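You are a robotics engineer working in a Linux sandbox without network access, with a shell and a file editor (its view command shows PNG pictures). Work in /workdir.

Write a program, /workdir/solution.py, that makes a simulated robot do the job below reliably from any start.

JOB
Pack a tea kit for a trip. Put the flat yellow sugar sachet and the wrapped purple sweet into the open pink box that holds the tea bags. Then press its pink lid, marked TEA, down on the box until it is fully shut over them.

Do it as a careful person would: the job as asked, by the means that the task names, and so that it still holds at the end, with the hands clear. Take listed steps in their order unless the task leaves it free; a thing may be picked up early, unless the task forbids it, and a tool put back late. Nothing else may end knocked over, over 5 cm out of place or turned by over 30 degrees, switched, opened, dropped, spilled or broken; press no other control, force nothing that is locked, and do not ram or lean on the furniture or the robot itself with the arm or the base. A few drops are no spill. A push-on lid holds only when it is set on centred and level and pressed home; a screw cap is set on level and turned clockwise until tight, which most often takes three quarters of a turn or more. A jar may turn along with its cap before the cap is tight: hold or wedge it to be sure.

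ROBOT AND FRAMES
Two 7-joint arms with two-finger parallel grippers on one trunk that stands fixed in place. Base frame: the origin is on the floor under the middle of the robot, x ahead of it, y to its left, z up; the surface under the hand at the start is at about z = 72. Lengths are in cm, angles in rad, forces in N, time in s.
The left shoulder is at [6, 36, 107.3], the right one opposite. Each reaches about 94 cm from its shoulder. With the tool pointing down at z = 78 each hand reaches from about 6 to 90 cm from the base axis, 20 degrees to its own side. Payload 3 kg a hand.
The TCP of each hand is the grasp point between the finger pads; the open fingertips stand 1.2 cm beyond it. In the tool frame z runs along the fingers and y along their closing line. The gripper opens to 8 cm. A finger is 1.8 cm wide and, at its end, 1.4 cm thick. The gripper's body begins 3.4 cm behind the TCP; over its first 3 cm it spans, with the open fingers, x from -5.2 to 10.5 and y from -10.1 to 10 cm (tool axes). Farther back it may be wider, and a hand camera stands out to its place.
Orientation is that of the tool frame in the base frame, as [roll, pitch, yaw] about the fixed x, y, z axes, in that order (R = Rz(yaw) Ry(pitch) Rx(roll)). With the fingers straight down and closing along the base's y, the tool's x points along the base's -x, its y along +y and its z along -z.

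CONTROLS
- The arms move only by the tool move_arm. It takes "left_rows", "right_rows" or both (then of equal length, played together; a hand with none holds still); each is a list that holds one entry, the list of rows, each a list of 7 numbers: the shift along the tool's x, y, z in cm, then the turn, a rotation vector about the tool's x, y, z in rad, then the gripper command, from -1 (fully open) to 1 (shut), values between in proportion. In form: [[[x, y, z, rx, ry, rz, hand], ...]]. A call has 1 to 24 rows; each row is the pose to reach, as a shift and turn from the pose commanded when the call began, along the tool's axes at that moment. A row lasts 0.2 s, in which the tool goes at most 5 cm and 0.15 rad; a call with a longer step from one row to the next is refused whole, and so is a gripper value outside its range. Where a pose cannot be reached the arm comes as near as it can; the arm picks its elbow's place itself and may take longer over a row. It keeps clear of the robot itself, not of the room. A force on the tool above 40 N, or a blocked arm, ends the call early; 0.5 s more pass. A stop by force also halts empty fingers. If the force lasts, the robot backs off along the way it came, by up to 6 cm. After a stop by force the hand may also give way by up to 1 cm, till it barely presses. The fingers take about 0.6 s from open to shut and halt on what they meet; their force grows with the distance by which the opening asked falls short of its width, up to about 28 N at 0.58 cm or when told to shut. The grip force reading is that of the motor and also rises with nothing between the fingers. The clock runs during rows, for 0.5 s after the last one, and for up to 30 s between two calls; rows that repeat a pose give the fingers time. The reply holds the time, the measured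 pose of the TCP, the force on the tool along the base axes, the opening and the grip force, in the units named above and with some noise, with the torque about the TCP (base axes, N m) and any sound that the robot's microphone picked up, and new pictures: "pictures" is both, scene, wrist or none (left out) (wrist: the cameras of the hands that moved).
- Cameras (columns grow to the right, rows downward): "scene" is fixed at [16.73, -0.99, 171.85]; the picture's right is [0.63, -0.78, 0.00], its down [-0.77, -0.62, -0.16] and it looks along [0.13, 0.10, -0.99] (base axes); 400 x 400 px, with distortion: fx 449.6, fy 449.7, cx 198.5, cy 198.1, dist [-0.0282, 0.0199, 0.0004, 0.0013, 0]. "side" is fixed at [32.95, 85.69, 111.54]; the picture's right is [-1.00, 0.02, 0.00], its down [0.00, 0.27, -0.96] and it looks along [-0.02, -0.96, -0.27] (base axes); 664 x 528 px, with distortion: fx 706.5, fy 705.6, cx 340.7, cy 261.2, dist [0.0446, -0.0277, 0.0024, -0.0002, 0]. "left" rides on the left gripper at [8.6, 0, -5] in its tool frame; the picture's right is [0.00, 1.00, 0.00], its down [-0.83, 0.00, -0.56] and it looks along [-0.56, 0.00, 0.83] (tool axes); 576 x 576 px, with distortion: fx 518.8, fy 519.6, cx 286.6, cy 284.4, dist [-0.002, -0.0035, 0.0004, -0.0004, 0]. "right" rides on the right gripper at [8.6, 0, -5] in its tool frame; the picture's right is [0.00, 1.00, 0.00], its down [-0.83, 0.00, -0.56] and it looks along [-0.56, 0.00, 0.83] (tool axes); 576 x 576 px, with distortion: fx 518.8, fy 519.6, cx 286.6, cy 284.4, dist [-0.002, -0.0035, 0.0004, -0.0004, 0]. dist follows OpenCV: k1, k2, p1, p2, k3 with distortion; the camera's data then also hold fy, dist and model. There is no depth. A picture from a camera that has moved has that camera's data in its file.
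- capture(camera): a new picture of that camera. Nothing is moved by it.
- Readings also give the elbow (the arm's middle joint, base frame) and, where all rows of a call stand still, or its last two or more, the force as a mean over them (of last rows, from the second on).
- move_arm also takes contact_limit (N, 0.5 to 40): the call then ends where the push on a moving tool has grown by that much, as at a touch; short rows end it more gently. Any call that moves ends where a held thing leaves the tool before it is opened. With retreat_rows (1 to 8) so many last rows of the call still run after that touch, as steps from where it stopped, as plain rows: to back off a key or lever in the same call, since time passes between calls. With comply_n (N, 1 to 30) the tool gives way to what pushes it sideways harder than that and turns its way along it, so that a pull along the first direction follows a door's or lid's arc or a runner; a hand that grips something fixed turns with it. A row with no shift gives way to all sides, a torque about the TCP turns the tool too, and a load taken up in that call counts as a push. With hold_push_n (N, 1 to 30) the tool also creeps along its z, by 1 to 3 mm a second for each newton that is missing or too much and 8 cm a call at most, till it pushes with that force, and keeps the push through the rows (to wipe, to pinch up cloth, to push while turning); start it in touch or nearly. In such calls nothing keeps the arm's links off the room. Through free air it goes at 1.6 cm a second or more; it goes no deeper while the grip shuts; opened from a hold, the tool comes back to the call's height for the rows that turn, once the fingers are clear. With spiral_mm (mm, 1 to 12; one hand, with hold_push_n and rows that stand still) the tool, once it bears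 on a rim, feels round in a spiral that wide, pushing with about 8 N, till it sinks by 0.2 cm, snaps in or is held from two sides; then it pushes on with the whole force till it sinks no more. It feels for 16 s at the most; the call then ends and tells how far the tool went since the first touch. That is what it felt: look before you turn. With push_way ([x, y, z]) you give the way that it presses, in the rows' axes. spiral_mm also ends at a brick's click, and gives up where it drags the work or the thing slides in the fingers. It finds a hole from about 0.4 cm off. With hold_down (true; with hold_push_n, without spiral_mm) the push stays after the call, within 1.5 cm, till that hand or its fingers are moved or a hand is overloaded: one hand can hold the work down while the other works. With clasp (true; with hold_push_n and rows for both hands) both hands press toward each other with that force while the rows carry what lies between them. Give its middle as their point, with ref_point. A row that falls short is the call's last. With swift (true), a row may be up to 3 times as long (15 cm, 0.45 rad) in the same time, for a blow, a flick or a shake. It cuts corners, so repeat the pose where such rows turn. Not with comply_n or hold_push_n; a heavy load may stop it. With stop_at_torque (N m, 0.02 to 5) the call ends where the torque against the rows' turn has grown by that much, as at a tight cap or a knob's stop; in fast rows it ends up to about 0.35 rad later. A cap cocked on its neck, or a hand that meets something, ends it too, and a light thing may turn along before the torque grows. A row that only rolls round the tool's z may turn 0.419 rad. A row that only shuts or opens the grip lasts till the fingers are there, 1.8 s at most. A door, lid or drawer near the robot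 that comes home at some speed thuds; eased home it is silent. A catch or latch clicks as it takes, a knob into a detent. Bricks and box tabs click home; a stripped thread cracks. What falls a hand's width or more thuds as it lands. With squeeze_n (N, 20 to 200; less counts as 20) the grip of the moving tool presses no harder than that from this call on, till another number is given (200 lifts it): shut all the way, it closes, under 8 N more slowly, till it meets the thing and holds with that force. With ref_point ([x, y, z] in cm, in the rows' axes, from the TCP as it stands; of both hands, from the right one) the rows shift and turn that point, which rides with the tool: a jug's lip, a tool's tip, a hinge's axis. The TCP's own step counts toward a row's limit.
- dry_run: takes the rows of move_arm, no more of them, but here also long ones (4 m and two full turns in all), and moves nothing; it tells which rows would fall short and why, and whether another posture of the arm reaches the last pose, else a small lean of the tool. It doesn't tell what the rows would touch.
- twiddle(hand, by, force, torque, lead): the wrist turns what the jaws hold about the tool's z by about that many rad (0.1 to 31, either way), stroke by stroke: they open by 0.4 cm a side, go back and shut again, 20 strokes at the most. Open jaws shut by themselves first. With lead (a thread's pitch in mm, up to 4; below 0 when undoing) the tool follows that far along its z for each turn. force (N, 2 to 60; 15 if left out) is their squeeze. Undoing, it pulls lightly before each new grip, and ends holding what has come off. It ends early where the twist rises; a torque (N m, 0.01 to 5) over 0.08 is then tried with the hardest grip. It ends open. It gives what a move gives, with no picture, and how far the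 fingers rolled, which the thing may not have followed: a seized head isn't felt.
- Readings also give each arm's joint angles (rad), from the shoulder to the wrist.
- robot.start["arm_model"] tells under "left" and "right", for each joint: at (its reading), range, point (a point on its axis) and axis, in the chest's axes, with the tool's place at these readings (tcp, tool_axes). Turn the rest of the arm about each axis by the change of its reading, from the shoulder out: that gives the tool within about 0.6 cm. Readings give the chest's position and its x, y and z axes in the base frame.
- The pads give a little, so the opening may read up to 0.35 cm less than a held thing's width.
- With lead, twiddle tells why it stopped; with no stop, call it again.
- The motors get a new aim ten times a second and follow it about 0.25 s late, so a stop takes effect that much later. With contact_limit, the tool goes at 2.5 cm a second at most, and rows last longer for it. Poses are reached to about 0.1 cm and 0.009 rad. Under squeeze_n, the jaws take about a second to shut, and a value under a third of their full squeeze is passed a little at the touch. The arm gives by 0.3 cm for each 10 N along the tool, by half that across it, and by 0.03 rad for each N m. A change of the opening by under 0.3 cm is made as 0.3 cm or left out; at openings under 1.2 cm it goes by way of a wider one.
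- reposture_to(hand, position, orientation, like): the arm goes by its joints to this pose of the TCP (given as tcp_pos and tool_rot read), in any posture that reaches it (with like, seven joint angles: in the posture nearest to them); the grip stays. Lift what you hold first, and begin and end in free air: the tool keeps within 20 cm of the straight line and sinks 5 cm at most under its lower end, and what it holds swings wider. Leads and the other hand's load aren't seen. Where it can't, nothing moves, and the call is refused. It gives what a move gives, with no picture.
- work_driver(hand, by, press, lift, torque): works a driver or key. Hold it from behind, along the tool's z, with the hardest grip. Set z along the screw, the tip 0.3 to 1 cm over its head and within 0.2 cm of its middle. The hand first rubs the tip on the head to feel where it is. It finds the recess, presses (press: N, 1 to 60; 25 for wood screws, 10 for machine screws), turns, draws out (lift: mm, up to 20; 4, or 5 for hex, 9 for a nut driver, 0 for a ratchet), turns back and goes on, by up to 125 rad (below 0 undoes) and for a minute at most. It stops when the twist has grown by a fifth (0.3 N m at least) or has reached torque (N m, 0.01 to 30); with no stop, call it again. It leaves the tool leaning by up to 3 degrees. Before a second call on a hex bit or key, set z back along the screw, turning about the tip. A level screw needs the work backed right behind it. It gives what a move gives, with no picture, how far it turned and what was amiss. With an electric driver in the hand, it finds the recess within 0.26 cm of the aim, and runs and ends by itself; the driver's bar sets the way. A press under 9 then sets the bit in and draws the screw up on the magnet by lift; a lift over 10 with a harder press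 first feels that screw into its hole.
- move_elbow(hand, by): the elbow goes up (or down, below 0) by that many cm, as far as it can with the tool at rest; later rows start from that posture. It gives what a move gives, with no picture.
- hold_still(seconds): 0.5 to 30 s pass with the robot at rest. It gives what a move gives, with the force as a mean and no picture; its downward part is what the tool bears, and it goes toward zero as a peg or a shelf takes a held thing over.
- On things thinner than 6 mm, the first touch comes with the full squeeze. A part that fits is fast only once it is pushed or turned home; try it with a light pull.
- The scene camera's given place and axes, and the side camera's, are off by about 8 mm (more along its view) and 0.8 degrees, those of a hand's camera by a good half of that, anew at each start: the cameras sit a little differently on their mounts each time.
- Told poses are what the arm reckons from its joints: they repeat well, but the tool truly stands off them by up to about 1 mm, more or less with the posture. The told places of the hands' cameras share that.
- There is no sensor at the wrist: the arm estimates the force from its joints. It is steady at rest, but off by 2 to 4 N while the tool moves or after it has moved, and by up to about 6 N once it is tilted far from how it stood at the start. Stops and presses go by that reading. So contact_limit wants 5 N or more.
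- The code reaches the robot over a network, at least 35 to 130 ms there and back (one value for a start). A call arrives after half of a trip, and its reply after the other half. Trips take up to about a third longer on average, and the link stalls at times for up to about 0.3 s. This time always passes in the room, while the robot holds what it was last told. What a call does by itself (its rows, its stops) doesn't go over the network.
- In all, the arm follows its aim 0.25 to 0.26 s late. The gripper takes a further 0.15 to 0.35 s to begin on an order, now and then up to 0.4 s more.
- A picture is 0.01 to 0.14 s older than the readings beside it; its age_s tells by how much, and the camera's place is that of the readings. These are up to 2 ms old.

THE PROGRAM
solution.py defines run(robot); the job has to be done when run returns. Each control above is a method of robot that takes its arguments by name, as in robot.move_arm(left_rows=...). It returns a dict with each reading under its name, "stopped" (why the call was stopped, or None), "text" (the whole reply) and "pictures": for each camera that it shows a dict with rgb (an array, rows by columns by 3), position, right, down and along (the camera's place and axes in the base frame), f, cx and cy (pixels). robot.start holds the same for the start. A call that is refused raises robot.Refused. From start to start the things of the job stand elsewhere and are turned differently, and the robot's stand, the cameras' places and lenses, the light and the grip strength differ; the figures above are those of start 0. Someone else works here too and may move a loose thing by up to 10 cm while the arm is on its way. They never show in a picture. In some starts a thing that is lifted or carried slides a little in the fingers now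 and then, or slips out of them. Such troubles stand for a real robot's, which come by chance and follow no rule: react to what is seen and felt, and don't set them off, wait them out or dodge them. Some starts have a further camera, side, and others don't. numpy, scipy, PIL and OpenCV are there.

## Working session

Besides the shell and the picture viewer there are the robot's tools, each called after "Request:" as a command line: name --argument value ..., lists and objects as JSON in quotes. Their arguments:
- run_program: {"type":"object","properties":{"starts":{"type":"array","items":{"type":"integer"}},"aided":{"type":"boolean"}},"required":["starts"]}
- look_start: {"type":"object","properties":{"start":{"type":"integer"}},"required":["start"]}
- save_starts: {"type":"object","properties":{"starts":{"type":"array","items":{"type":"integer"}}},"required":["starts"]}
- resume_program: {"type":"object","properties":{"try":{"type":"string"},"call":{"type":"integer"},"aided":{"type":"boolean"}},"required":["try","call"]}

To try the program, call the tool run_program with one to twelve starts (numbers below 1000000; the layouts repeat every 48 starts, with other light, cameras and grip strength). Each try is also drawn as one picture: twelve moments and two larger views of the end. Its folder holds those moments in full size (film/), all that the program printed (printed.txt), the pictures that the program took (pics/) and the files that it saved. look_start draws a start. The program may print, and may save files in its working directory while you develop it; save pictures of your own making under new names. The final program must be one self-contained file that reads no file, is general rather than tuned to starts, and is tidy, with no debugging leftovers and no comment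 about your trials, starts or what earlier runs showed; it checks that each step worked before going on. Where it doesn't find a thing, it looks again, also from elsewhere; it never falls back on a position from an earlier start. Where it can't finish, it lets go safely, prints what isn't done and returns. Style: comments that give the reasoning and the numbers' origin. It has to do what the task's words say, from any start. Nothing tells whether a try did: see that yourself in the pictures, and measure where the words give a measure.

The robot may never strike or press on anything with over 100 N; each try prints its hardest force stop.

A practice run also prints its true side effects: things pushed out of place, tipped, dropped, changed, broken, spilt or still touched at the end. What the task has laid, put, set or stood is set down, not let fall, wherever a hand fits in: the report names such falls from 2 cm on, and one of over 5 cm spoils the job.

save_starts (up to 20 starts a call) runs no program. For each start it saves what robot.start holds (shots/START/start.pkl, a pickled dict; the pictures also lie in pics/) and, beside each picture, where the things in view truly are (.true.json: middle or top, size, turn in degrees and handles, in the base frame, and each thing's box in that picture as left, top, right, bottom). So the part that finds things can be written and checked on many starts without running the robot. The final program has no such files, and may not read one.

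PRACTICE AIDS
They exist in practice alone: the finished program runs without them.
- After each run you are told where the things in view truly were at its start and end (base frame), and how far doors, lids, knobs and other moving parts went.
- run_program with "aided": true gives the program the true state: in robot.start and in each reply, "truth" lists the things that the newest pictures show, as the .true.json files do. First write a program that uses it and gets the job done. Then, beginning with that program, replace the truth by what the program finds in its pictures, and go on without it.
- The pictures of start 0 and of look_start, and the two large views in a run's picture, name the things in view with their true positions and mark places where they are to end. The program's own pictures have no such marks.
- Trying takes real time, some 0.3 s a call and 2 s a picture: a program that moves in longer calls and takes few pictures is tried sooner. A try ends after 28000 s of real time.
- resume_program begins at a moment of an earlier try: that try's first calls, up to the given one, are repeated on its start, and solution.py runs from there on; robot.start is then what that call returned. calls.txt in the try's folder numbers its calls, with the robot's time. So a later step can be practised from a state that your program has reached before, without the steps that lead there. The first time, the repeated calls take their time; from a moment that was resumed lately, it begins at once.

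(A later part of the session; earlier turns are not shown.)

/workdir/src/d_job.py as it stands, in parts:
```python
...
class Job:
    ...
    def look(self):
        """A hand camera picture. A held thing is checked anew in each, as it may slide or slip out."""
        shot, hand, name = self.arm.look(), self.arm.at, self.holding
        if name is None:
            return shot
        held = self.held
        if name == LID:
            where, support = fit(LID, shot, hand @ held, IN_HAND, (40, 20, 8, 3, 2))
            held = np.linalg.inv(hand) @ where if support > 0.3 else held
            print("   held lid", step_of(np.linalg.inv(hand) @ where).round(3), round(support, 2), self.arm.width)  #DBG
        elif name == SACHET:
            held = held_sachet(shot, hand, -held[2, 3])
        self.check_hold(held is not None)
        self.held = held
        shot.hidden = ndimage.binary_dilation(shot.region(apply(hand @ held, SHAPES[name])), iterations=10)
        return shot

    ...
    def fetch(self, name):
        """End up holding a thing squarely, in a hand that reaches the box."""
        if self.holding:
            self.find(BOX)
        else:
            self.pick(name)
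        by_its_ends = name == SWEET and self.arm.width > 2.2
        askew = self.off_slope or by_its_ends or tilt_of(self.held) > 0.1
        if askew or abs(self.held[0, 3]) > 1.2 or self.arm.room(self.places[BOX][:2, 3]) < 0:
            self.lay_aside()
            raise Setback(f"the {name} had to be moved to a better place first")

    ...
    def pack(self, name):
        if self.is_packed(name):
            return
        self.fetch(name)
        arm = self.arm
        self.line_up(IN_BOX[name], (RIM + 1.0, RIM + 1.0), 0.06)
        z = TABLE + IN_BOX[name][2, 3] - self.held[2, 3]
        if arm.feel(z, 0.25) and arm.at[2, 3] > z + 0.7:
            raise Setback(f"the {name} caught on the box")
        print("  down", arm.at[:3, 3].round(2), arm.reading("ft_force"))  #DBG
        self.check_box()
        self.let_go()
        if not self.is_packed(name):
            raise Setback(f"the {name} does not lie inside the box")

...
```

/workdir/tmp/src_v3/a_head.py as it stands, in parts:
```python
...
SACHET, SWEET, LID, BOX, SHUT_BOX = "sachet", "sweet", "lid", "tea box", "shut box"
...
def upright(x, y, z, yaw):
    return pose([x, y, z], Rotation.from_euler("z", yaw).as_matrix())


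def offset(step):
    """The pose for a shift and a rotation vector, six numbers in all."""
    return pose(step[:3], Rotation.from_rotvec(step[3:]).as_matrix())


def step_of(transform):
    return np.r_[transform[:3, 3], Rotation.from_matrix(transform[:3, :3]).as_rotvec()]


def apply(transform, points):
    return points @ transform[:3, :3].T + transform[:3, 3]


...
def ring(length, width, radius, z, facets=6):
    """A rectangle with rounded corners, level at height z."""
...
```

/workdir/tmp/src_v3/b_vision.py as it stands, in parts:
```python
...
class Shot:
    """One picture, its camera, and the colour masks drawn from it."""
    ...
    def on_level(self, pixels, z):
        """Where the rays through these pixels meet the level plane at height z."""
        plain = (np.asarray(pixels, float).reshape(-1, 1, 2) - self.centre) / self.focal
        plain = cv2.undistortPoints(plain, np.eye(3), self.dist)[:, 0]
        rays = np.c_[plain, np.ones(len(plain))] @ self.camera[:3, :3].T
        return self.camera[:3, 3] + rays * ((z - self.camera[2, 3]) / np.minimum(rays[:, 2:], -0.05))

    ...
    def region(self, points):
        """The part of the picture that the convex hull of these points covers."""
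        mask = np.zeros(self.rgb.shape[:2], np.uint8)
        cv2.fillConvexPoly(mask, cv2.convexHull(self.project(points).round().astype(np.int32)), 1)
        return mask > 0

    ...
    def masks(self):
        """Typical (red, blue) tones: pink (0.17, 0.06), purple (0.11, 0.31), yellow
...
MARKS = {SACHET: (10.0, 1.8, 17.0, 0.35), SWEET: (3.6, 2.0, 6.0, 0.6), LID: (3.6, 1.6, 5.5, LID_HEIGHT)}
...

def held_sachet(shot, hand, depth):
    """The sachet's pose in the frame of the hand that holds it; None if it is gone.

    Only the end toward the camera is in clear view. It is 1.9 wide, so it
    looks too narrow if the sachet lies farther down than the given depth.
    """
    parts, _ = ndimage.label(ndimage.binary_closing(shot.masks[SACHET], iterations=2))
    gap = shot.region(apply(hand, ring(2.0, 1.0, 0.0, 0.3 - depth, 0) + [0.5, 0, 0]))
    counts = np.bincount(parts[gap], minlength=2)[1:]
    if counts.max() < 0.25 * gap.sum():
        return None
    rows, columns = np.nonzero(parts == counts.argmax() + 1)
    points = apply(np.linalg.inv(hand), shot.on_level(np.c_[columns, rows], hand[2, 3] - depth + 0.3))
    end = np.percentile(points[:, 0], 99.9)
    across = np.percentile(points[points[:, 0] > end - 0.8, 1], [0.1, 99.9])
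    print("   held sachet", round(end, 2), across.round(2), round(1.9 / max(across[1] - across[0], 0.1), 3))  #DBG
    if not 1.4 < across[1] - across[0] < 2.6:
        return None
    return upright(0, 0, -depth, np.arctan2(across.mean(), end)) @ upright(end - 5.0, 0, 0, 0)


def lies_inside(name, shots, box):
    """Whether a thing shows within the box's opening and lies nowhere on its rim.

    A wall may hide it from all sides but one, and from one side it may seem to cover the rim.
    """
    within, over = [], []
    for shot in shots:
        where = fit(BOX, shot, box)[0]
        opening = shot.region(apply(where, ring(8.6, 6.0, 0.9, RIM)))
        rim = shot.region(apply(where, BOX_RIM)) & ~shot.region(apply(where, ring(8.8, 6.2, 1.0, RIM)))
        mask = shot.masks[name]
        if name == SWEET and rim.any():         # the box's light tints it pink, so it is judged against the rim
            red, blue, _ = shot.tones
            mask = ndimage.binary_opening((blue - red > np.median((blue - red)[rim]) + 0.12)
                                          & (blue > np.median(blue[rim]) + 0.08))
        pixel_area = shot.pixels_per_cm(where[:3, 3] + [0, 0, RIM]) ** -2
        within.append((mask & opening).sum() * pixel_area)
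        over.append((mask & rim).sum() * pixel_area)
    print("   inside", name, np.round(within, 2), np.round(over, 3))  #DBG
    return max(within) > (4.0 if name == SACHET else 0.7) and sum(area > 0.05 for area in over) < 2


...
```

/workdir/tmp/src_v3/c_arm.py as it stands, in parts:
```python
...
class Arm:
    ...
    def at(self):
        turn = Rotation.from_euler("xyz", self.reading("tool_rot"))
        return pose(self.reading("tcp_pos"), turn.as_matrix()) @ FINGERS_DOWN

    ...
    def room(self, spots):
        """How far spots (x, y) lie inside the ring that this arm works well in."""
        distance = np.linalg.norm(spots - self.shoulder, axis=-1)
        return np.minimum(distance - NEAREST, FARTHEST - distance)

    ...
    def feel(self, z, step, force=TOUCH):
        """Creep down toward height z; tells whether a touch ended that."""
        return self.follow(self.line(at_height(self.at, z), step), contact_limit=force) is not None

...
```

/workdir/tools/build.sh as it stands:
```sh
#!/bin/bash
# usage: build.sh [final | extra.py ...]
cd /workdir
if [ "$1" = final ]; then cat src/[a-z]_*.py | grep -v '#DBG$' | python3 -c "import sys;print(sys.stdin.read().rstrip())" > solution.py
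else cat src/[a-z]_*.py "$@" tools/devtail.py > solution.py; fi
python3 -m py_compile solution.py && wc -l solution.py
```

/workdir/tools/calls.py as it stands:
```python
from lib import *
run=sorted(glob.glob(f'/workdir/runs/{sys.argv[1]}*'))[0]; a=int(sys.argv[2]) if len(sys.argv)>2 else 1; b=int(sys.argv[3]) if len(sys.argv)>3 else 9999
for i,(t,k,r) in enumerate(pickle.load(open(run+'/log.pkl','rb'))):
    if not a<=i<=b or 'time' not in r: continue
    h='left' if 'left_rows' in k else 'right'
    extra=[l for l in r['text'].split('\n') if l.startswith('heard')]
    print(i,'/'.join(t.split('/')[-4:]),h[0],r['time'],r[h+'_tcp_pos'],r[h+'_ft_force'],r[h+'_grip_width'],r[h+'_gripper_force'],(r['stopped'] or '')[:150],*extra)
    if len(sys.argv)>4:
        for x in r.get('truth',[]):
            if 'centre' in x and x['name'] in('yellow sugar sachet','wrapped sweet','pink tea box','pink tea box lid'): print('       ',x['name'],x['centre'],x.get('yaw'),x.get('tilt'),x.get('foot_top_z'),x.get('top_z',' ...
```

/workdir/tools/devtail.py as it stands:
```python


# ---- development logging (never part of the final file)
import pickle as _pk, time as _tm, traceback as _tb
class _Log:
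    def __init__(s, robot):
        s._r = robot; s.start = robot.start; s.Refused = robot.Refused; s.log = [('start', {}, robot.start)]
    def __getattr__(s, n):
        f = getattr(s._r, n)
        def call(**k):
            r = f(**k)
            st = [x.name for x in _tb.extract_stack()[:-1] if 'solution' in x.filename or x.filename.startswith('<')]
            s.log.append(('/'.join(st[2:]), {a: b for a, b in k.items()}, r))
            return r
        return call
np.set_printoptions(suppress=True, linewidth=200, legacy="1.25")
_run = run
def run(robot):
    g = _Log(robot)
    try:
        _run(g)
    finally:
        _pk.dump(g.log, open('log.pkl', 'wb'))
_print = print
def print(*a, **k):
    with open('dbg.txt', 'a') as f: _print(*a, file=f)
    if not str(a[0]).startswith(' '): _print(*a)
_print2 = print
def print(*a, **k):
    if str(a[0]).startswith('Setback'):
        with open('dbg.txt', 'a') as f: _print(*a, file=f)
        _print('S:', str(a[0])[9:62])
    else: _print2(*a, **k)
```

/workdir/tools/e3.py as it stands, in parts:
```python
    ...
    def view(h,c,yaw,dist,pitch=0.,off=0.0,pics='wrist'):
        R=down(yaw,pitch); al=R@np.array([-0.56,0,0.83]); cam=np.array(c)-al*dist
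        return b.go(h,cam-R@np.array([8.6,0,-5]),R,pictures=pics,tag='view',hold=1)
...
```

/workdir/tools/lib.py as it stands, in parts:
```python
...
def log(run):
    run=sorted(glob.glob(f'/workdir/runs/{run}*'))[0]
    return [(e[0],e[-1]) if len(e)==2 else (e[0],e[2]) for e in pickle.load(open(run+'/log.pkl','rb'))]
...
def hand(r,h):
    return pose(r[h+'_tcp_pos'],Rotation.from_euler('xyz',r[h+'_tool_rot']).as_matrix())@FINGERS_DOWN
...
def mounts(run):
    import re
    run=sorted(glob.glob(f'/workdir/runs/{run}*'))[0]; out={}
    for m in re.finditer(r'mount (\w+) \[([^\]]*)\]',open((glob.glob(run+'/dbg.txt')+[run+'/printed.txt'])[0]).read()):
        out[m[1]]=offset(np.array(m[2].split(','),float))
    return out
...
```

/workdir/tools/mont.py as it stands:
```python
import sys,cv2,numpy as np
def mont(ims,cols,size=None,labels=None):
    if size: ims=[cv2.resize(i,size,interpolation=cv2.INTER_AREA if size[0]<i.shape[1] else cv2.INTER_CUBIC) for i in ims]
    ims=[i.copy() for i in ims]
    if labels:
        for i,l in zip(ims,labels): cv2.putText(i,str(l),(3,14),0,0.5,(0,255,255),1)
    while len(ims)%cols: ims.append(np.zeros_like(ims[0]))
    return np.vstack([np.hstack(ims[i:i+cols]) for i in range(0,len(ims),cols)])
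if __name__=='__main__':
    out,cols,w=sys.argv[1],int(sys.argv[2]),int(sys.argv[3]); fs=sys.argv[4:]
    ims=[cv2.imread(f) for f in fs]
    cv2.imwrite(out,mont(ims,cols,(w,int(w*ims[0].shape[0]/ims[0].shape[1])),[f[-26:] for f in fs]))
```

```bash
cd /workdir/tools; python3 calls.py 020_start10 76 100 t | cut -c1-250 | grep -v "pink tea box"; echo; python3 calls.py 020_start9 70 90 t | cut -c1-250| grep -v "pink tea box"; grep -h "down" ../runs/020_*/dbg.txt; grep -h " grip" ../runs/020_*/dbg.txt
```

```text
76 fetch/pick/feel/follow r 152.2 [53.13, 9.83, 73.3] [1.9, -0.3, -0.7] 3.6 0.1 
        yellow sugar sachet [27.3, 21.1, 75.1] None None None 75.6
        wrapped sweet [53.2, 9.8, 72.5] 24.0 0 [72.0, 73.1] 
77 pick/grip/move/follow r 154.0 [53.13, 9.83, 73.31] [1.9, -0.3, -0.8] 1.57 17.5 
        yellow sugar sachet [27.3, 21.1, 75.1] None None None 75.6
        wrapped sweet [53.6, 10.2, 72.6] 38.0 1 [72.0, 73.2] 
78 pick/rise_to/move/follow r 155.1 [53.13, 9.84, 74.31] [2.8, 1.3, -1.5] 1.57 17.1 
        yellow sugar sachet [27.3, 21.1, 75.1] None None None 75.6
        wrapped sweet [53.6, 10.1, 73.6] 38.0 1 [73.0, 74.2] 
79 look/look/move/follow r 155.9 [53.14, 9.84, 74.29] [2.8, 1.2, -1.6] 1.57 17.0 
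        yellow sugar sachet [27.3, 21.1, 75.1] None None None 75.6
        wrapped sweet [53.6, 10.1, 73.6] 38.0 1 [73.0, 74.2] 
80 carry_to/travel/move/follow r 157.1 [53.14, 9.82, 81.32] [1.2, 1.0, -0.9] 1.57 16.7 
        yellow sugar sachet [27.3, 21.1, 75.1] None None None 75.6
        wrapped sweet [53.6, 10.1, 80.6] 38.0 1 [80.0, 81.2] 
81 line_up/carry_to/travel/follow r 159.2 [25.64, 21.28, 81.31] [1.0, 0.9, -1.7] 1.54 17.2 
        yellow sugar sachet [27.3, 21.1, 75.1] None None None 75.6
        wrapped sweet [25.7, 21.8, 80.6] 80.0 1 [80.0, 81.2] 
82 look/look/move/follow r 160.0 [25.63, 21.31, 81.33] [0.6, 1.0, -1.7] 1.54 16.9 
        yellow sugar sachet [27.3, 21.1, 75.1] None None None 75.6
        wrapped sweet [25.7, 21.8, 80.6] 80.0 1 [80.0, 81.2] 
83 pack/line_up/move/follow r 161.5 [25.59, 21.34, 78.95] [0.8, 0.0, -1.2] 1.57 17.5 
        yellow sugar sachet [27.3, 21.1, 75.1] None None None 75.6
        wrapped sweet [25.7, 21.8, 78.2] 80.0 1 [77.7, 78.8] 
84 look/look/move/follow r 162.3 [25.59, 21.34, 78.97] [0.8, 0.1, -1.1] 1.57 17.6 
        yellow sugar sachet [27.3, 21.1, 75.1] None None None 75.6
        wrapped sweet [25.7, 21.8, 78.2] 80.0 1 [77.7, 78.8] 
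85 pack/line_up/move/follow r 163.1 [25.59, 21.44, 78.86] [0.5, -0.4, -1.6] 1.57 17.5 
        yellow sugar sachet [27.3, 21.1, 75.1] None None None 75.6
        wrapped sweet [25.7, 21.9, 78.1] 79.0 1 [77.6, 78.7] 
86 insist/pack/feel/follow r 165.4 [25.55, 21.48, 77.45] [1.4, -0.3, -1.4] 1.57 17.1 stopped in row 9 (right hand): the force on the tool changed by as much as was asked; the commanded pose now lies on the row's line, as far along as t
        yellow sugar sachet [27.3, 21.1, 75.1] None None None 75.6
        wrapped sweet [25.7, 22.0, 76.7] 79.0 0 [76.2, 77.3] 
87 look/look/move/follow r 166.1 [25.54, 21.5, 77.46] [1.2, -0.1, -1.0] 1.57 17.8 
        yellow sugar sachet [27.2, 21.1, 75.1] None None None 75.6
        wrapped sweet [25.7, 22.0, 76.7] 79.0 1 [76.2, 77.3] 
88 withdraw/rise_to/move/follow r 167.7 [25.55, 21.43, 81.99] [-0.9, 1.1, -1.3] 1.57 17.1 
        yellow sugar sachet [27.2, 21.1, 75.1] None None None 75.6
        wrapped sweet [25.7, 21.9, 81.3] 79.0 1 [80.7, 81.8] 
89 find/travel/move/follow r 168.7 [25.66, 21.42, 85.98] [-0.9, 0.6, -2.1] 1.54 17.3 
        yellow sugar sachet [27.2, 21.1, 75.1] None None None 75.6
        wrapped sweet [25.8, 21.9, 85.3] 79.0 1 [84.7, 85.9] 
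90 fetch/find/travel/follow r 173.0 [31.97, 22.5, 95.0] [0.6, -1.4, -1.1] 1.54 16.8 
        yellow sugar sachet [27.2, 21.1, 75.1] None None None 75.6
        wrapped sweet [31.5, 22.4, 94.3] -163.0 1 [93.7, 94.9] 
91 look/look/move/follow r 173.8 [31.98, 22.5, 95.02] [0.6, -1.4, -1.1] 1.54 17.8 
        yellow sugar sachet [27.2, 21.1, 75.1] None None None 75.6
        wrapped sweet [31.5, 22.4, 94.3] -163.0 1 [93.7, 94.9] 
92 line_up/carry_to/travel/follow r 178.1 [25.51, 21.39, 78.94] [0.5, 1.1, -1.1] 1.54 17.3 
        yellow sugar sachet [27.2, 21.1, 75.1] None None None 75.6
        wrapped sweet [25.6, 21.9, 78.2] 80.0 1 [77.6, 78.8] 
93 look/look/move/follow r 178.8 [25.51, 21.38, 78.92] [0.5, 1.1, -1.0] 1.54 17.2 
        yellow sugar sachet [27.2, 21.1, 75.1] None None None 75.6
        wrapped sweet [25.6, 21.9, 78.2] 80.0 1 [77.6, 78.8] 
94 pack/line_up/move/follow r 179.7 [25.61, 21.48, 78.91] [0.2, 1.3, -1.9] 1.54 17.6 
        yellow sugar sachet [27.2, 21.1, 75.1] None None None 75.6
        wrapped sweet [25.7, 22.0, 78.2] 79.0 0 [77.6, 78.8] 
95 look/look/move/follow r 180.4 [25.59, 21.49, 78.92] [0.1, 1.4, -2.0] 1.54 17.1 
        yellow sugar sachet [27.2, 21.1, 75.1] None None None 75.6
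        wrapped sweet [25.7, 22.0, 78.2] 79.0 0 [77.6, 78.8] 
96 pack/line_up/move/follow r 181.2 [25.58, 21.49, 78.92] [0.0, 1.3, -1.4] 1.54 17.5 
        yellow sugar sachet [27.2, 21.1, 75.1] None None None 75.6
        wrapped sweet [25.7, 22.0, 78.2] 79.0 1 [77.6, 78.8] 
97 insist/pack/feel/follow r 183.6 [25.59, 21.5, 77.37] [0.1, 1.0, -2.4] 1.57 17.1 stopped in row 9 (right hand): the force on the tool changed by as much as was asked; the commanded pose now lies on the row's line, as far along as t
        yellow sugar sachet [27.2, 21.2, 75.1] None None None 75.6
        wrapped sweet [25.7, 22.0, 76.7] 79.0 2 [76.1, 77.3] 
98 look/look/move/follow r 184.3 [25.57, 21.4, 77.36] [0.0, 1.0, -2.4] 1.54 17.0 
        yellow sugar sachet [27.2, 21.2, 75.1] None None None 75.6
        wrapped sweet [25.7, 21.9, 76.7] 79.0 1 [76.1, 77.3] 
99 let_go/grip/move/follow r 185.5 [25.58, 21.4, 77.35] [0.0, 1.1, -2.4] 2.24 0.0 
        yellow sugar sachet [27.2, 21.1, 75.1] None None None 75.6
        wrapped sweet [25.5, 21.8, 76.0] 72.0 36 [74.4, 77.7] 
100 let_go/rise_to/move/follow r 186.7 [25.6, 21.44, 79.44] [0.4, 0.5, -2.6] 2.24 0.1 
        yellow sugar sachet [27.2, 21.1, 75.1] None None None 75.6
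        wrapped sweet [25.5, 21.8, 76.0] 72.0 37 [74.4, 77.7] 

70 fetch/pick/move/follow l 143.9 [40.75, 20.35, 74.94] [-0.9, 2.0, 2.0] 2.82 0.1 
        yellow sugar sachet [37.1, 3.6, 75.1] None None None 75.6
        wrapped sweet [40.7, 20.5, 72.5] -79.0 0 [72.0, 73.1] 
71 fetch/pick/feel/follow l 145.7 [40.77, 20.37, 73.78] [1.1, -0.3, 1.8] 2.82 0.0 
        yellow sugar sachet [37.1, 3.6, 75.1] None None None 75.6
        wrapped sweet [40.7, 20.5, 72.5] -79.0 0 [72.0, 73.1] 
72 pick/grip/move/follow l 147.6 [40.77, 20.37, 73.78] [0.8, -0.1, 1.6] 1.5 20.3 
        yellow sugar sachet [37.1, 3.6, 75.1] None None None 75.6
        wrapped sweet [40.7, 20.5, 72.6] -79.0 0 [72.0, 73.1] 
73 pick/rise_to/move/follow l 148.6 [40.73, 20.36, 74.76] [1.1, 0.4, -0.7] 1.5 19.9 
        yellow sugar sachet [37.1, 3.6, 75.1] None None None 75.6
        wrapped sweet [40.7, 20.5, 73.3] -79.0 0 [72.8, 73.9] 
74 look/look/move/follow l 149.3 [40.73, 20.34, 74.75] [1.0, -0.1, -0.4] 1.5 20.0 
        yellow sugar sachet [37.1, 3.6, 75.1] None None None 75.6
        wrapped sweet [40.7, 20.5, 73.3] -79.0 0 [72.8, 73.9] 
75 carry_to/travel/move/follow l 150.3 [40.76, 20.34, 79.43] [0.5, -1.0, -0.5] 1.5 19.9 
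        yellow sugar sachet [37.1, 3.6, 75.1] None None None 75.6
        wrapped sweet [40.7, 20.5, 78.0] -79.0 0 [77.4, 78.5] 
76 line_up/carry_to/travel/follow l 152.4 [38.5, 2.45, 79.32] [-0.8, 0.1, 2.3] 1.5 20.1 
        yellow sugar sachet [37.1, 3.6, 75.1] None None None 75.6
        wrapped sweet [38.5, 2.6, 77.9] -123.0 0 [77.3, 78.4] 
77 look/look/move/follow l 153.2 [38.53, 2.48, 79.32] [-0.7, -0.1, 2.3] 1.5 20.0 
        yellow sugar sachet [37.1, 3.6, 75.1] None None None 75.6
        wrapped sweet [38.5, 2.6, 77.9] -123.0 0 [77.3, 78.4] 
78 pack/line_up/move/follow l 154.0 [38.63, 2.52, 79.32] [-0.7, -0.2, 2.8] 1.5 19.6 
        yellow sugar sachet [37.1, 3.6, 75.1] None None None 75.6
        wrapped sweet [38.6, 2.7, 77.9] -123.0 0 [77.3, 78.4] 
79 look/look/move/follow l 154.7 [38.62, 2.51, 79.32] [-0.9, -0.1, 2.8] 1.5 19.6 
        yellow sugar sachet [37.1, 3.6, 75.1] None None None 75.6
        wrapped sweet [38.6, 2.7, 77.9] -123.0 0 [77.3, 78.4] 
80 pack/line_up/move/follow l 155.6 [38.55, 2.49, 79.4] [0.6, 0.0, 2.2] 1.5 20.0 
        yellow sugar sachet [37.1, 3.6, 75.1] None None None 75.6
        wrapped sweet [38.5, 2.6, 78.0] -123.0 0 [77.4, 78.5] 
81 insist/pack/feel/follow l 157.3 [38.47, 2.44, 77.76] [1.4, -0.7, -1.0] 0.92 0.0 stopped in row 7 (left hand): the held thing left the tool; the commanded pose is now the measured one
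        yellow sugar sachet [37.2, 3.5, 75.1] None None None 75.7
        wrapped sweet [38.9, 2.3, 75.3] -133.0 29 [74.0, 76.6] 
82 look/look/move/follow l 158.1 [38.47, 2.43, 77.77] [1.5, -0.6, -0.8] 0.0 26.2 
        yellow sugar sachet [37.2, 3.5, 75.1] None None None 75.7
        wrapped sweet [38.9, 2.3, 75.3] -133.0 29 [74.0, 76.6] 
83 let_go/grip/move/follow l 159.2 [38.47, 2.44, 77.77] [1.5, -0.7, -0.9] 0.82 0.1 
        yellow sugar sachet [37.2, 3.5, 75.1] None None None 75.7
        wrapped sweet [38.9, 2.3, 75.3] -133.0 29 [74.0, 76.6] 
84 let_go/rise_to/move/follow l 160.4 [38.44, 2.48, 79.79] [0.7, -0.7, -1.3] 0.82 0.1 
        yellow sugar sachet [37.2, 3.5, 75.1] None None None 75.7
        wrapped sweet [38.9, 2.3, 75.3] -133.0 29 [74.0, 76.6] 
85 withdraw/rise_to/move/follow l 161.6 [38.46, 2.5, 81.91] [-0.6, 0.0, 0.0] 0.82 0.0 
        yellow sugar sachet [37.2, 3.5, 75.1] None None None 75.7
        wrapped sweet [38.9, 2.3, 75.3] -133.0 29 [74.0, 76.6] 
86 find/travel/move/follow l 162.5 [38.44, 2.43, 86.1] [0.5, -1.0, -0.2] 0.82 0.0 
        yellow sugar sachet [37.2, 3.5, 75.1] None None None 75.7
        wrapped sweet [38.9, 2.3, 75.3] -133.0 29 [74.0, 76.6] 
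87 views_round/find/travel/follow l 166.7 [32.26, 3.92, 94.91] [1.6, -0.3, -1.8] 0.82 0.1 
        yellow sugar sachet [37.2, 3.5, 75.1] None None None 75.7
        wrapped sweet [38.9, 2.3, 75.3] -133.0 29 [74.0, 76.6] 
88 look/look/move/follow l 167.4 [32.26, 3.93, 94.91] [1.4, -0.6, -1.5] 0.82 0.1 
        yellow sugar sachet [37.2, 3.5, 75.1] None None None 75.7
        wrapped sweet [38.9, 2.3, 75.3] -133.0 29 [74.0, 76.6] 
89 is_packed/views_round/travel/follow l 170.8 [37.3, 6.41, 95.02] [-0.2, 0.9, 0.3] 0.82 0.1 
        yellow sugar sachet [37.2, 3.5, 75.1] None None None 75.7
        wrapped sweet [38.9, 2.3, 75.3] -133.0 29 [74.0, 76.6] 
90 views_round/look/move/follow l 171.5 [37.26, 6.4, 95.02] [-0.1, 0.7, 0.4] 0.82 0.0 
        yellow sugar sachet [37.2, 3.5, 75.1] None None None 75.7
        wrapped sweet [38.9, 2.3, 75.3] -133.0 29 [74.0, 76.6] 
  down [26.7   1.56 76.28] [-1.1 -0.6 -2. ]
  down [25.56  0.35 77.09] [-2.3 -0.1  0.6]
  down [27.29 21.1  76.33] [ 1.  -0.6  0.6]
  down [25.59 21.5  77.37] [ 0.1  1.  -2.4]
  down [50.26  2.42 76.38] [-1.6  0.   0.8]
  down [51.31  1.02 77.16] [-0.7  0.2 -0.2]
  down [47.67 -5.71 76.21] [ 1.2  0.1 -0.1]
  down [48.74 -7.03 76.86] [-0.7  1.6 -0.3]
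  down [60.38 -3.51 76.22] [-1.2  1.3  0.8]
  down [61.87 -4.51 76.76] [ 1.2 -0.3  1.7]
  down [41.46  9.02 76.32] [-0.2 -1.1  0.6]
  down [41.26  7.34 76.8 ] [-0.3 -0.8  1.3]
  down [42.14 12.27 76.35] [-0.5 -1.3  0.5]
  down [41.28 10.88 76.75] [-1.3 -0.3  0.7]
  down [49.33  3.35 76.32] [-0.4  0.   0. ]
  down [47.93  4.13 76.73] [0.2 0.2 2.3]
  down [40.55  4.19 76.33] [-2.3 -1.7  0.7]
  down [41.91  3.04 77.14] [-1.  -1.3  0.2]
  down [27.64 16.62 76.35] [ 0.3 -1.   2.4]
  down [26.31 15.4  76.78] [-0.4 -1.6  4.7]
  down [41.73 11.58 76.29] [0.9 0.8 0.8]
  down [40.27 12.32 76.79] [1.8 0.5 0. ]
  down [37.09  3.52 76.26] [ 1.1 -1.5  1.8]
  down [38.47  2.44 77.76] [ 1.4 -0.7 -1. ]
  grip 1.15 1.5 [ 40.03 -10.06  73.42]
  grip 1.55 17.7 [ 53.4  -12.46  73.71]
  grip 7.33 16.5 [39.09 28.96 73.34]
  grip 1.29 1.4 [40.   -9.88 73.41]
  grip 1.57 17.5 [53.13  9.83 73.31]
  grip 7.35 17.2 [38.93 29.07 73.41]
  grip 1.27 0.9 [ 45.   -10.05  73.4 ]
  grip 1.5 20.0 [40.78 17.78 73.77]
  grip 7.35 20.1 [44.   29.03 73.37]
  grip 1.22 1.8 [ 39.94 -15.1   73.35]
  grip 1.54 19.2 [ 31.87 -24.81  73.45]
  grip 7.35 17.2 [39.04 23.98 73.37]
  grip 1.16 1.1 [ 54.93 -15.06  73.31]
  grip 1.55 17.6 [ 54.18 -27.33  73.37]
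  grip 7.36 18.0 [54.06 23.97 73.36]
  grip 1.33 1.1 [ 40.04 -10.04  73.39]
  grip 1.53 19.7 [ 35.45 -21.89  73.39]
  grip 7.34 19.9 [39.12 28.97 73.38]
  grip 1.15 1.5 [ 45.05 -15.17  73.37]
  grip 1.55 19.5 [30.52  1.26 73.35]
  grip 7.35 18.9 [44.08 23.89 73.37]
  grip 1.16 1.5 [ 44.83 -15.1   73.44]
  grip 1.54 18.9 [34.01  0.55 73.33]
  grip 7.35 18.9 [44.02 23.9  73.39]
  grip 1.2 1.4 [ 44.94 -15.11  73.38]
  grip 1.51 18.2 [30.98  7.12 73.71]
  grip 7.36 17.3 [44.   23.92 73.39]
  grip 1.33 1.7 [40.06 -9.9  73.42]
  grip 1.54 20.9 [ 25.79 -10.26  73.35]
  grip 7.36 21.0 [39.01 29.06 73.41]
  grip 1.32 1.7 [ 44.87 -15.07  73.41]
  grip 1.55 17.2 [30.32 -5.92 73.4 ]
  grip 7.35 17.6 [43.94 23.87 73.34]
  grip 1.12 1.3 [ 44.94 -10.16  73.33]
  grip 1.5 20.3 [40.77 20.37 73.78]
  grip 7.34 19.7 [44.12 28.89 73.37]
```

```bash
cd /workdir/tools; cat lib.py; cat > t_hs.py <<'EOF'
from lib import *
ims=[];labs=[]
for d in sorted(glob.glob('/workdir/runs/020*')):
    L=pickle.load(open(d+'/log.pkl','rb'))
    n=0
    for i,(t,k,r) in enumerate(L):
        if not r.get('pictures') or i==0: continue
        h='left' if 'left_rows' in k else 'right'
        if h not in r['pictures']: continue
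        if 1.45<r[h+'_grip_width']<1.65 and r[h+'_gripper_force']>10:
            n+=1
            if n in(1,3):
                ims.append(r['pictures'][h]['rgb'][270:510,170:410,::-1].copy()); labs.append(f"{d[-7:]} {i}")
cv2.imwrite('/workdir/tmp/a.png',mont(ims,6,None,labs))
EOF
python3 t_hs.py
```

```text
import glob,pickle,sys
exec(''.join(open(f).read() for f in sorted(glob.glob('/workdir/src/[a-z]_*.py'))))
sys.path.insert(0,'/workdir/tools')
from mont import mont
def log(run):
    run=sorted(glob.glob(f'/workdir/runs/{run}*'))[0]
    return [(e[0],e[-1]) if len(e)==2 else (e[0],e[2]) for e in pickle.load(open(run+'/log.pkl','rb'))]
def pics(run,h):
    return [(t,r,r['pictures'][h]) for t,r in log(run) if h in (r.get('pictures') or {})]
def overlay(sh):
    im=sh.rgb[...,::-1].astype(np.uint8).copy()
    for m,c in ((sh.masks[BOX],(0,255,0)),(sh.masks[SWEET],(0,0,255)),(sh.masks[SACHET],(255,128,0))):
        e=m&~ndimage.binary_erosion(m); im[e]=c
    return im
def draw(im,sh,name,T,c=(0,255,255)):
    cv2.polylines(im,[cv2.convexHull(sh.project(apply(T,SHAPES[name])).round().astype(np.int32))],True,c,1)
def hand(r,h):
    return pose(r[h+'_tcp_pos'],Rotation.from_euler('xyz',r[h+'_tool_rot']).as_matrix())@FINGERS_DOWN
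np.set_printoptions(suppress=True,precision=3,linewidth=170)
def mounts(run):
    import re
    run=sorted(glob.glob(f'/workdir/runs/{run}*'))[0]; out={}
    for m in re.finditer(r'mount (\w+) \[([^\]]*)\]',open((glob.glob(run+'/dbg.txt')+[run+'/printed.txt'])[0]).read()):
        out[m[1]]=offset(np.array(m[2].split(','),float))
    return out
def shot_of(run,i,L=None):
    L=L or log(run); r=L[i][1]; h=[c for c in r['pictures']][0]
    if h=='scene': return Shot(r['pictures'][h]),None
    H=hand(r,h); M=mounts(run).get(h)
    return Shot(r['pictures'][h],None if M is None else H@M),H
def resid(im,sh,name,T,reach=3):
    pts,n,f,_=sh.edges(name,T,reach); g=((f-sh.project(apply(T,pts)))*n).sum(1)
    for a,b,c in zip(f,n,g): cv2.line(im,tuple(a.round().astype(int)),tuple((a+b*c*10).round().astype(int)),(0,255,0),1)
```

View /workdir/tmp/a.png

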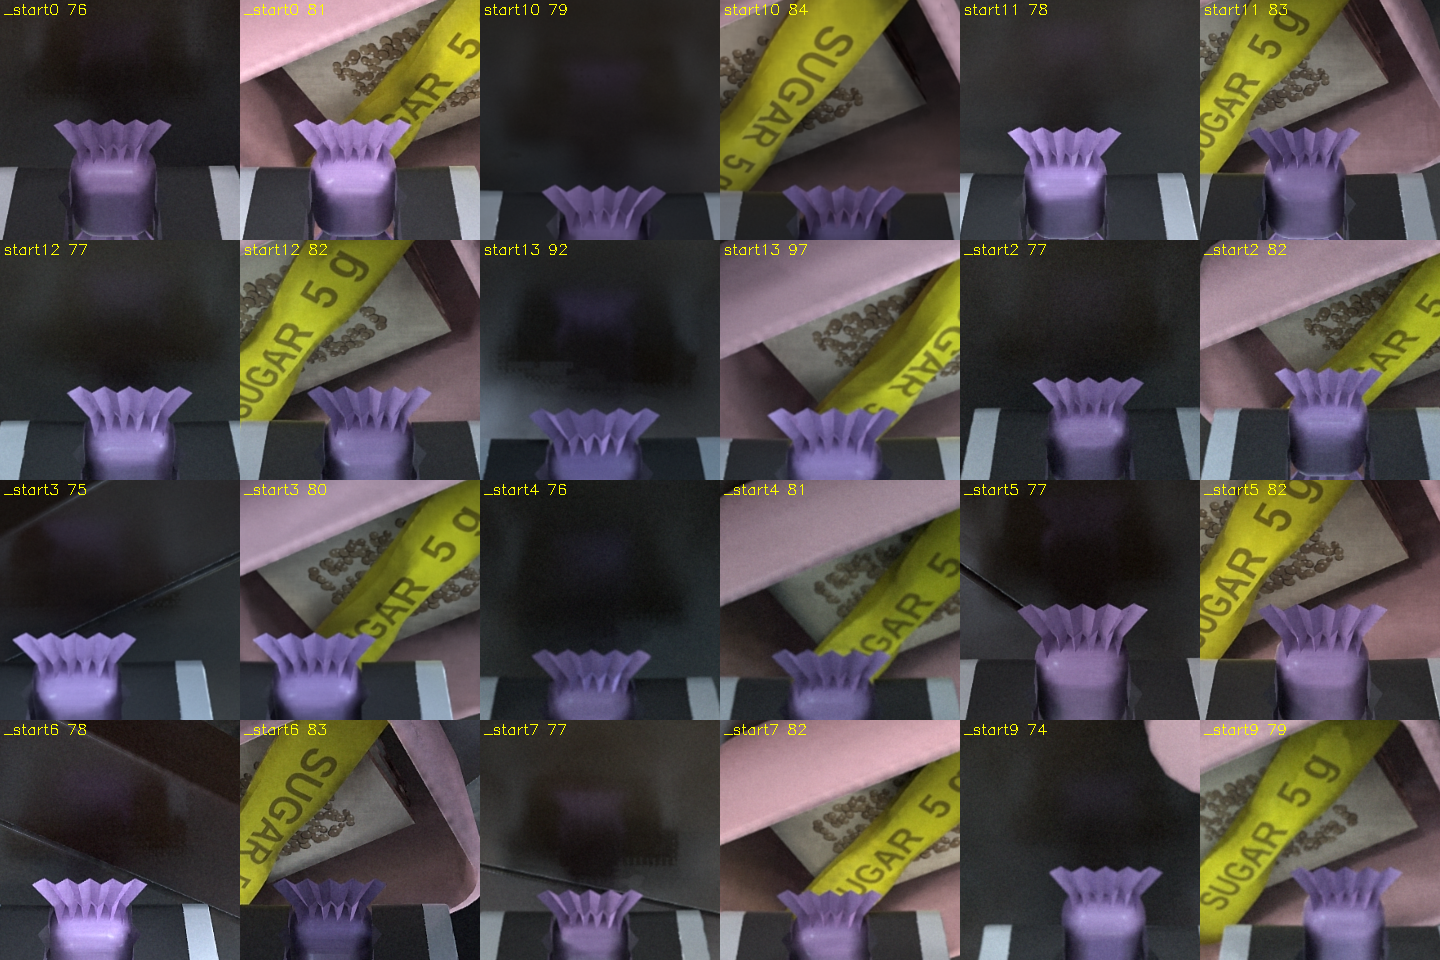

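```bash
cd /workdir; python3 - <<'EOF'
p='src/b_vision.py'; s=open(p).read()
a=s.index('def held_sachet'); b=s.index('def lies_inside')
s=s[:a]+'''def held_by_mark(name, shot, hand, depth):
    """The pose of the sachet or the sweet in the frame of the hand that holds it; None if it is gone.

    Only the end toward the camera is in clear view. It is 1.9 to 2.0 wide, so
    it looks too narrow if the thing lies farther down than the given depth.
    """
    length, _, _, height = MARKS[name]
    parts, _ = ndimage.label(ndimage.binary_closing(shot.masks[name], iterations=2))
    gap = shot.region(apply(hand, ring(2.0, 1.0, 0.0, height - depth, 0) + [0.5, 0, 0]))
    counts = np.bincount(parts[gap], minlength=2)[1:]
    if counts.max() < 0.25 * gap.sum():
        return None
    rows, columns = np.nonzero(parts == counts.argmax() + 1)
    points = apply(np.linalg.inv(hand), shot.on_level(np.c_[columns, rows], hand[2, 3] - depth + height))
    end = np.percentile(points[:, 0], 99.9)
    across = np.percentile(points[points[:, 0] > end - 0.8, 1], [0.1, 99.9])
    print("   held", name, round(end, 2), across.round(2), round(1.9 / max(across[1] - across[0], 0.1), 3), round(counts.max() / gap.sum(), 2))  #DBG
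    if not 1.4 < across[1] - across[0] < 2.6:
        return None
    return upright(0, 0, -depth, np.arctan2(across.mean(), end)) @ upright(end - length / 2, 0, 0, 0)


'''+s[b:]
open(p,'w').write(s)
EOF
cd tools; cat > t_hs.py <<'EOF'
from lib import *
for d in sorted(glob.glob('/workdir/runs/020*')+glob.glob('/workdir/runs/017*')):
    L=pickle.load(open(d+'/log.pkl','rb')); M=mounts(d[14:]+'/'[:0]) if False else None
    import re
    M={m[1]:offset(np.array(m[2].split(','),float)) for m in re.finditer(r'mount (\w+) \[([^\]]*)\]',open(d+'/dbg.txt').read())}
    casts={'left':[],'right':[]}; depth=None
    for i,(t,k,r) in enumerate(L):
        if i==0: continue
        h='left' if 'left_rows' in k else 'right'
        if 'pick/grip' in t: depth=r[h+'_tcp_pos'][2]-72
        if h not in (r.get('pictures') or {}): continue
        H=hand(r,h); sh=Shot(r['pictures'][h],H@M[h] if h in M else None,casts[h]); sh.tones
        if 1.45<r[h+'_grip_width']<1.65 and r[h+'_gripper_force']>10:
            T=held_by_mark(SWEET,sh,H,depth)
            x=[x for x in r['truth'] if x['name']=='wrapped sweet' and 'centre' in x][0]
            print(d[14:],i,None if T is None else step_of(T)[[0,1,5]].round(2),'true',apply(np.linalg.inv(H),np.array(x['centre'])).round(2))
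EOF
python3 t_hs.py | paste - - | cut -c1-150
```

```text
   held sweet 1.88 [-0.99  0.98] 0.966 0.89	017_start1 95 [ 0.08 -0.   -0.  ] true [ 0.01 -0.02 -0.89]
   held sweet 2.01 [-0.95  0.95] 1.0 0.92	017_start1 98 [0.21 0.   0.  ] true [ 0.03  0.01 -1.03]
   held sweet 2.01 [-0.93  0.97] 0.999 0.91	017_start1 100 [0.21 0.   0.01] true [-0.04  0.01 -1.01]
   held sweet 2.01 [-0.95  0.94] 1.01 0.93	017_start1 103 [ 0.21 -0.   -0.  ] true [-0.07 -0.01 -1.01]
   held sweet 1.93 [-0.99  1.01] 0.954 1.0	017_start15 77 [0.13 0.   0.01] true [ 0.09  0.06 -0.78]
   held sweet 1.91 [-0.97  0.97] 0.98 1.0	017_start15 80 [0.11 0.   0.  ] true [ 0.08  0.01 -0.78]
   held sweet 1.92 [-0.93  1.01] 0.979 1.0	017_start15 82 [0.12 0.   0.02] true [ 0.14  0.07 -0.79]
   held sweet 1.91 [-0.95  0.78] 1.099 1.0	017_start15 86 [ 0.11 -0.01 -0.05] true [ 0.12  0.02 -0.81]
   held sweet 1.89 [-1.    0.97] 0.966 0.97	017_start20 74 [ 0.09 -0.   -0.01] true [-0.02 -0.   -1.2 ]
   held sweet 1.84 [-1.01  0.93] 0.983 0.99	017_start20 77 [ 0.04 -0.   -0.02] true [-0.06 -0.   -1.23]
   held sweet 1.85 [-0.97  0.95] 0.993 1.0	017_start20 79 [ 0.05 -0.   -0.01] true [-0.05  0.02 -1.12]
   held sweet 1.88 [-0.98  0.95] 0.983 1.0	017_start20 82 [ 0.08 -0.   -0.01] true [ 0.01 -0.02 -1.15]
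   held sweet 1.99 [-1.03  0.92] 0.973 0.98	017_start8 103 [ 0.19 -0.01 -0.03] true [ 0.07 -0.05 -1.18]
   held sweet 1.95 [-1.01  0.9 ] 0.994 1.0	017_start8 106 [ 0.15 -0.   -0.03] true [ 0.09  0.   -1.18]
   held sweet 1.95 [-0.98  0.94] 0.993 1.0	017_start8 108 [ 0.15 -0.   -0.01] true [ 0.06  0.06 -1.25]
   held sweet 1.95 [-1.01  0.68] 1.126 1.0	017_start8 111 [ 0.15 -0.01 -0.08] true [ 0.11  0.06 -1.22]
   held sweet 1.88 [-1.  1.] 0.948 1.0	020_start0 76 [0.08 0.   0.  ] true [ 0.04  0.01 -1.2 ]
   held sweet 1.86 [-0.95  0.98] 0.982 1.0	020_start0 79 [0.06 0.   0.01] true [ 0.04 -0.01 -1.13]
   held sweet 1.86 [-0.95  0.98] 0.985 1.0	020_start0 81 [0.06 0.   0.01] true [ 0.07 -0.04 -1.14]
   held sweet 1.87 [-0.99  0.76] 1.087 1.0	020_start0 84 [ 0.07 -0.   -0.06] true [ 0.09  0.03 -1.1 ]
   held sweet 1.3 [-1.01  0.99] 0.949 0.85	020_start10 79 [-0.5   0.   -0.01] true [-0.52  0.08 -0.69]
   held sweet 1.29 [-1.01  0.98] 0.955 0.84	020_start10 82 [-0.51  0.01 -0.01] true [-0.49 -0.02 -0.73]
   held sweet 1.3 [-1.01  0.97] 0.958 0.84	020_start10 84 [-0.5   0.01 -0.01] true [-0.47  0.02 -0.77]
   held sweet 1.31 [-1.01  0.96] 0.961 0.85	020_start10 87 [-0.49  0.01 -0.02] true [-0.52  0.06 -0.76]
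   held sweet 1.29 [-0.97  0.96] 0.983 0.71	020_start10 91 [-0.51  0.   -0.  ] true [-0.49  0.04 -0.72]
   held sweet 1.3 [-1.01  0.96] 0.963 0.84	020_start10 93 [-0.5   0.01 -0.02] true [-0.53 -0.   -0.72]
   held sweet 1.3 [-1.01  0.97] 0.959 0.84	020_start10 95 [-0.5   0.01 -0.01] true [-0.52  0.   -0.72]
   held sweet 1.33 [-1.01  0.94] 0.974 0.87	020_start10 98 [-0.47  0.01 -0.02] true [-0.52  0.04 -0.66]
   held sweet 1.81 [-1.02  1.  ] 0.941 1.0	020_start11 78 [ 0.01 -0.   -0.01] true [-0.09  0.06 -1.15]
   held sweet 1.78 [-0.97  0.97] 0.977 1.0	020_start11 81 [-0.02 -0.    0.  ] true [-0.02 -0.09 -1.19]
   held sweet 1.78 [-0.97  0.97] 0.982 1.0	020_start11 83 [-0.02  0.   -0.  ] true [-0.07 -0.13 -1.09]
   held sweet 1.8 [-1.    0.94] 0.976 1.0	020_start11 86 [-0.    0.   -0.02] true [-0.08 -0.09 -1.17]
   held sweet 1.83 [-0.99  1.02] 0.948 1.0	020_start12 77 [0.03 0.   0.01] true [-0.04 -0.03 -0.92]
   held sweet 1.79 [-0.96  1.  ] 0.972 1.0	020_start12 80 [-0.01 -0.    0.01] true [-0.06 -0.05 -0.91]
   held sweet 1.82 [-0.95  1.  ] 0.974 1.0	020_start12 82 [0.02 0.   0.01] true [-0.03  0.05 -0.93]
   held sweet 1.83 [-0.97  0.97] 0.981 1.0	020_start12 87 [ 0.03 -0.   -0.  ] true [-0.07 -0.03 -0.87]
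   held sweet 1.87 [-0.99  0.96] 0.972 0.99	020_start13 92 [ 0.07 -0.   -0.01] true [ 0.03  0.01 -0.81]
   held sweet 1.87 [-0.94  1.  ] 0.979 1.0	020_start13 95 [0.07 0.   0.02] true [ 0.02 -0.01 -0.79]
   held sweet 1.88 [-0.93  1.  ] 0.985 1.0	020_start13 97 [0.08 0.   0.02] true [-0.   -0.08 -0.84]
   held sweet 1.83 [-0.96  0.72] 1.129 0.99	020_start13 100 [ 0.03 -0.   -0.06] true [ 0.02 -0.05 -0.84]
   held sweet 1.88 [-1.01  1.  ] 0.945 1.0	020_start2 77 [ 0.08 -0.   -0.  ] true [ 0.06  0.04 -0.78]
   held sweet 2.09 [-0.91  0.93] 1.032 0.99	020_start2 80 [0.29 0.   0.  ] true [ 0.06 -0.03 -1.02]
   held sweet 2.08 [-0.91  0.93] 1.032 1.0	020_start2 82 [0.28 0.   0.  ] true [ 0.08 -0.04 -1.02]
   held sweet 2.07 [-0.97  0.6 ] 1.209 0.99	020_start2 85 [ 0.27 -0.02 -0.09] true [ 0.04  0.04 -1.09]
   held sweet 1.91 [-0.98  1.03] 0.945 1.0	020_start3 75 [0.11 0.   0.01] true [ 0.1  -0.09 -0.77]
   held sweet 1.87 [-0.93  0.99] 0.99 1.0	020_start3 78 [0.07 0.   0.01] true [ 0.1  -0.05 -0.75]
   held sweet 1.88 [-0.94  0.99] 0.989 1.0	020_start3 80 [0.08 0.   0.01] true [ 0.07 -0.03 -0.86]
   held sweet 1.86 [-0.97  0.84] 1.054 1.0	020_start3 83 [ 0.06 -0.   -0.04] true [ 0.07  0.01 -0.76]
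   held sweet 1.85 [-1.    0.99] 0.951 1.0	020_start4 76 [ 0.05 -0.   -0.  ] true [ 0.03  0.01 -0.77]
   held sweet 1.81 [-0.96  0.98] 0.982 1.0	020_start4 79 [0.01 0.   0.01] true [-0.02 -0.06 -0.77]
   held sweet 1.81 [-0.95  0.98] 0.984 1.0	020_start4 81 [0.01 0.   0.01] true [-0.    0.02 -0.76]
   held sweet 1.78 [-0.99  0.73] 1.103 0.99	020_start4 87 [-0.02  0.   -0.07] true [-0.02  0.01 -0.83]
   held sweet 1.94 [-0.99  0.99] 0.959 1.0	020_start5 77 [0.14 0.   0.  ] true [ 0.05  0.04 -1.19]
   held sweet 1.93 [-0.95  0.96] 0.992 1.0	020_start5 80 [0.13 0.   0.  ] true [ 0.11  0.05 -1.21]
   held sweet 1.93 [-0.95  0.96] 0.993 1.0	020_start5 82 [0.13 0.   0.  ] true [ 0.08  0.04 -1.2 ]
   held sweet 1.92 [-0.98  0.95] 0.988 1.0	020_start5 85 [ 0.12 -0.   -0.01] true [ 0.11 -0.03 -1.15]
   held sweet 1.84 [-1.02  0.98] 0.947 1.0	020_start6 78 [ 0.04 -0.   -0.01] true [ 0.01  0.02 -0.82]
   held sweet 1.79 [-0.98  0.95] 0.982 0.99	020_start6 81 [-0.01  0.   -0.01] true [-0.05  0.01 -0.77]
   held sweet 1.79 [-0.98  0.96] 0.979 1.0	020_start6 83 [-0.01  0.   -0.01] true [-0.05  0.03 -0.77]
   held sweet 1.79 [-1.    0.93] 0.987 1.0	020_start6 86 [-0.01  0.   -0.02] true [-0.    0.   -0.77]
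   held sweet 1.64 [-0.98  1.02] 0.95 1.0	020_start7 77 [-0.16 -0.    0.01] true [-0.14  0.04 -0.82]
   held sweet 1.59 [-0.91  1.  ] 0.999 0.99	020_start7 80 [-0.21 -0.01  0.03] true [-0.14 -0.07 -0.84]
   held sweet 1.57 [-0.91  1.01] 0.988 0.99	020_start7 82 [-0.23 -0.01  0.03] true [-0.08  0.05 -0.84]
   held sweet 1.61 [-0.95  0.88] 1.041 0.99	020_start7 91 [-0.19  0.   -0.02] true [-0.15  0.   -0.79]
   held sweet 2.18 [-0.93  1.  ] 0.983 1.0	020_start9 74 [0.38 0.01 0.02] true [ 0.17  0.   -1.45]
   held sweet 2.15 [-0.89  0.95] 1.03 1.0	020_start9 77 [0.35 0.01 0.01] true [ 0.09  0.09 -1.42]
   held sweet 2.15 [-0.89  0.95] 1.029 1.0	020_start9 79 [0.35 0.   0.01] true [ 0.15  0.12 -1.42]
```

```bash
cd /workdir; cat > tools/ed.py <<'EOF'
def edit(path,*pairs):
    s=open(path).read()
    for a,b in pairs:
        assert s.count(a)==1,(s.count(a),a)
        s=s.replace(a,b)
    open(path,'w').write(s)
EOF
python3 - <<'EOF'
import sys; sys.path.insert(0,'tools')
from ed import edit
edit('src/d_job.py',
('''        elif name == SACHET:
            held = held_sachet(shot, hand, -held[2, 3])
''','''        else:
            seen = held_by_mark(name, shot, hand, -held[2, 3])
            # The sweet shows in the pads' reading, but the soft sachet has to be seen.
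            held = seen if seen is not None or name == SACHET else held
'''),
('''        if askew or abs(self.held[0, 3]) > 1.2 or self.arm.room(self.places[BOX][:2, 3]) < 0:
''','''        # Beside the sweet, the fingers have only 0.4 to spare at the box's wall.
        off_middle = abs(self.held[0, 3]) > (0.4 if name == SWEET else 1.2)
        if askew or off_middle or self.arm.room(self.places[BOX][:2, 3]) < 0:
'''),
('''        if arm.feel(z, 0.25) and arm.at[2, 3] > z + 0.7:
''','''        if arm.feel(z, 0.25) and arm.at[2, 3] > z + 0.45:       # on the rim, the sweet stops 0.7 short
'''))
EOF
tools/build.sh /dev/null
```

```text
1195 solution.py
```

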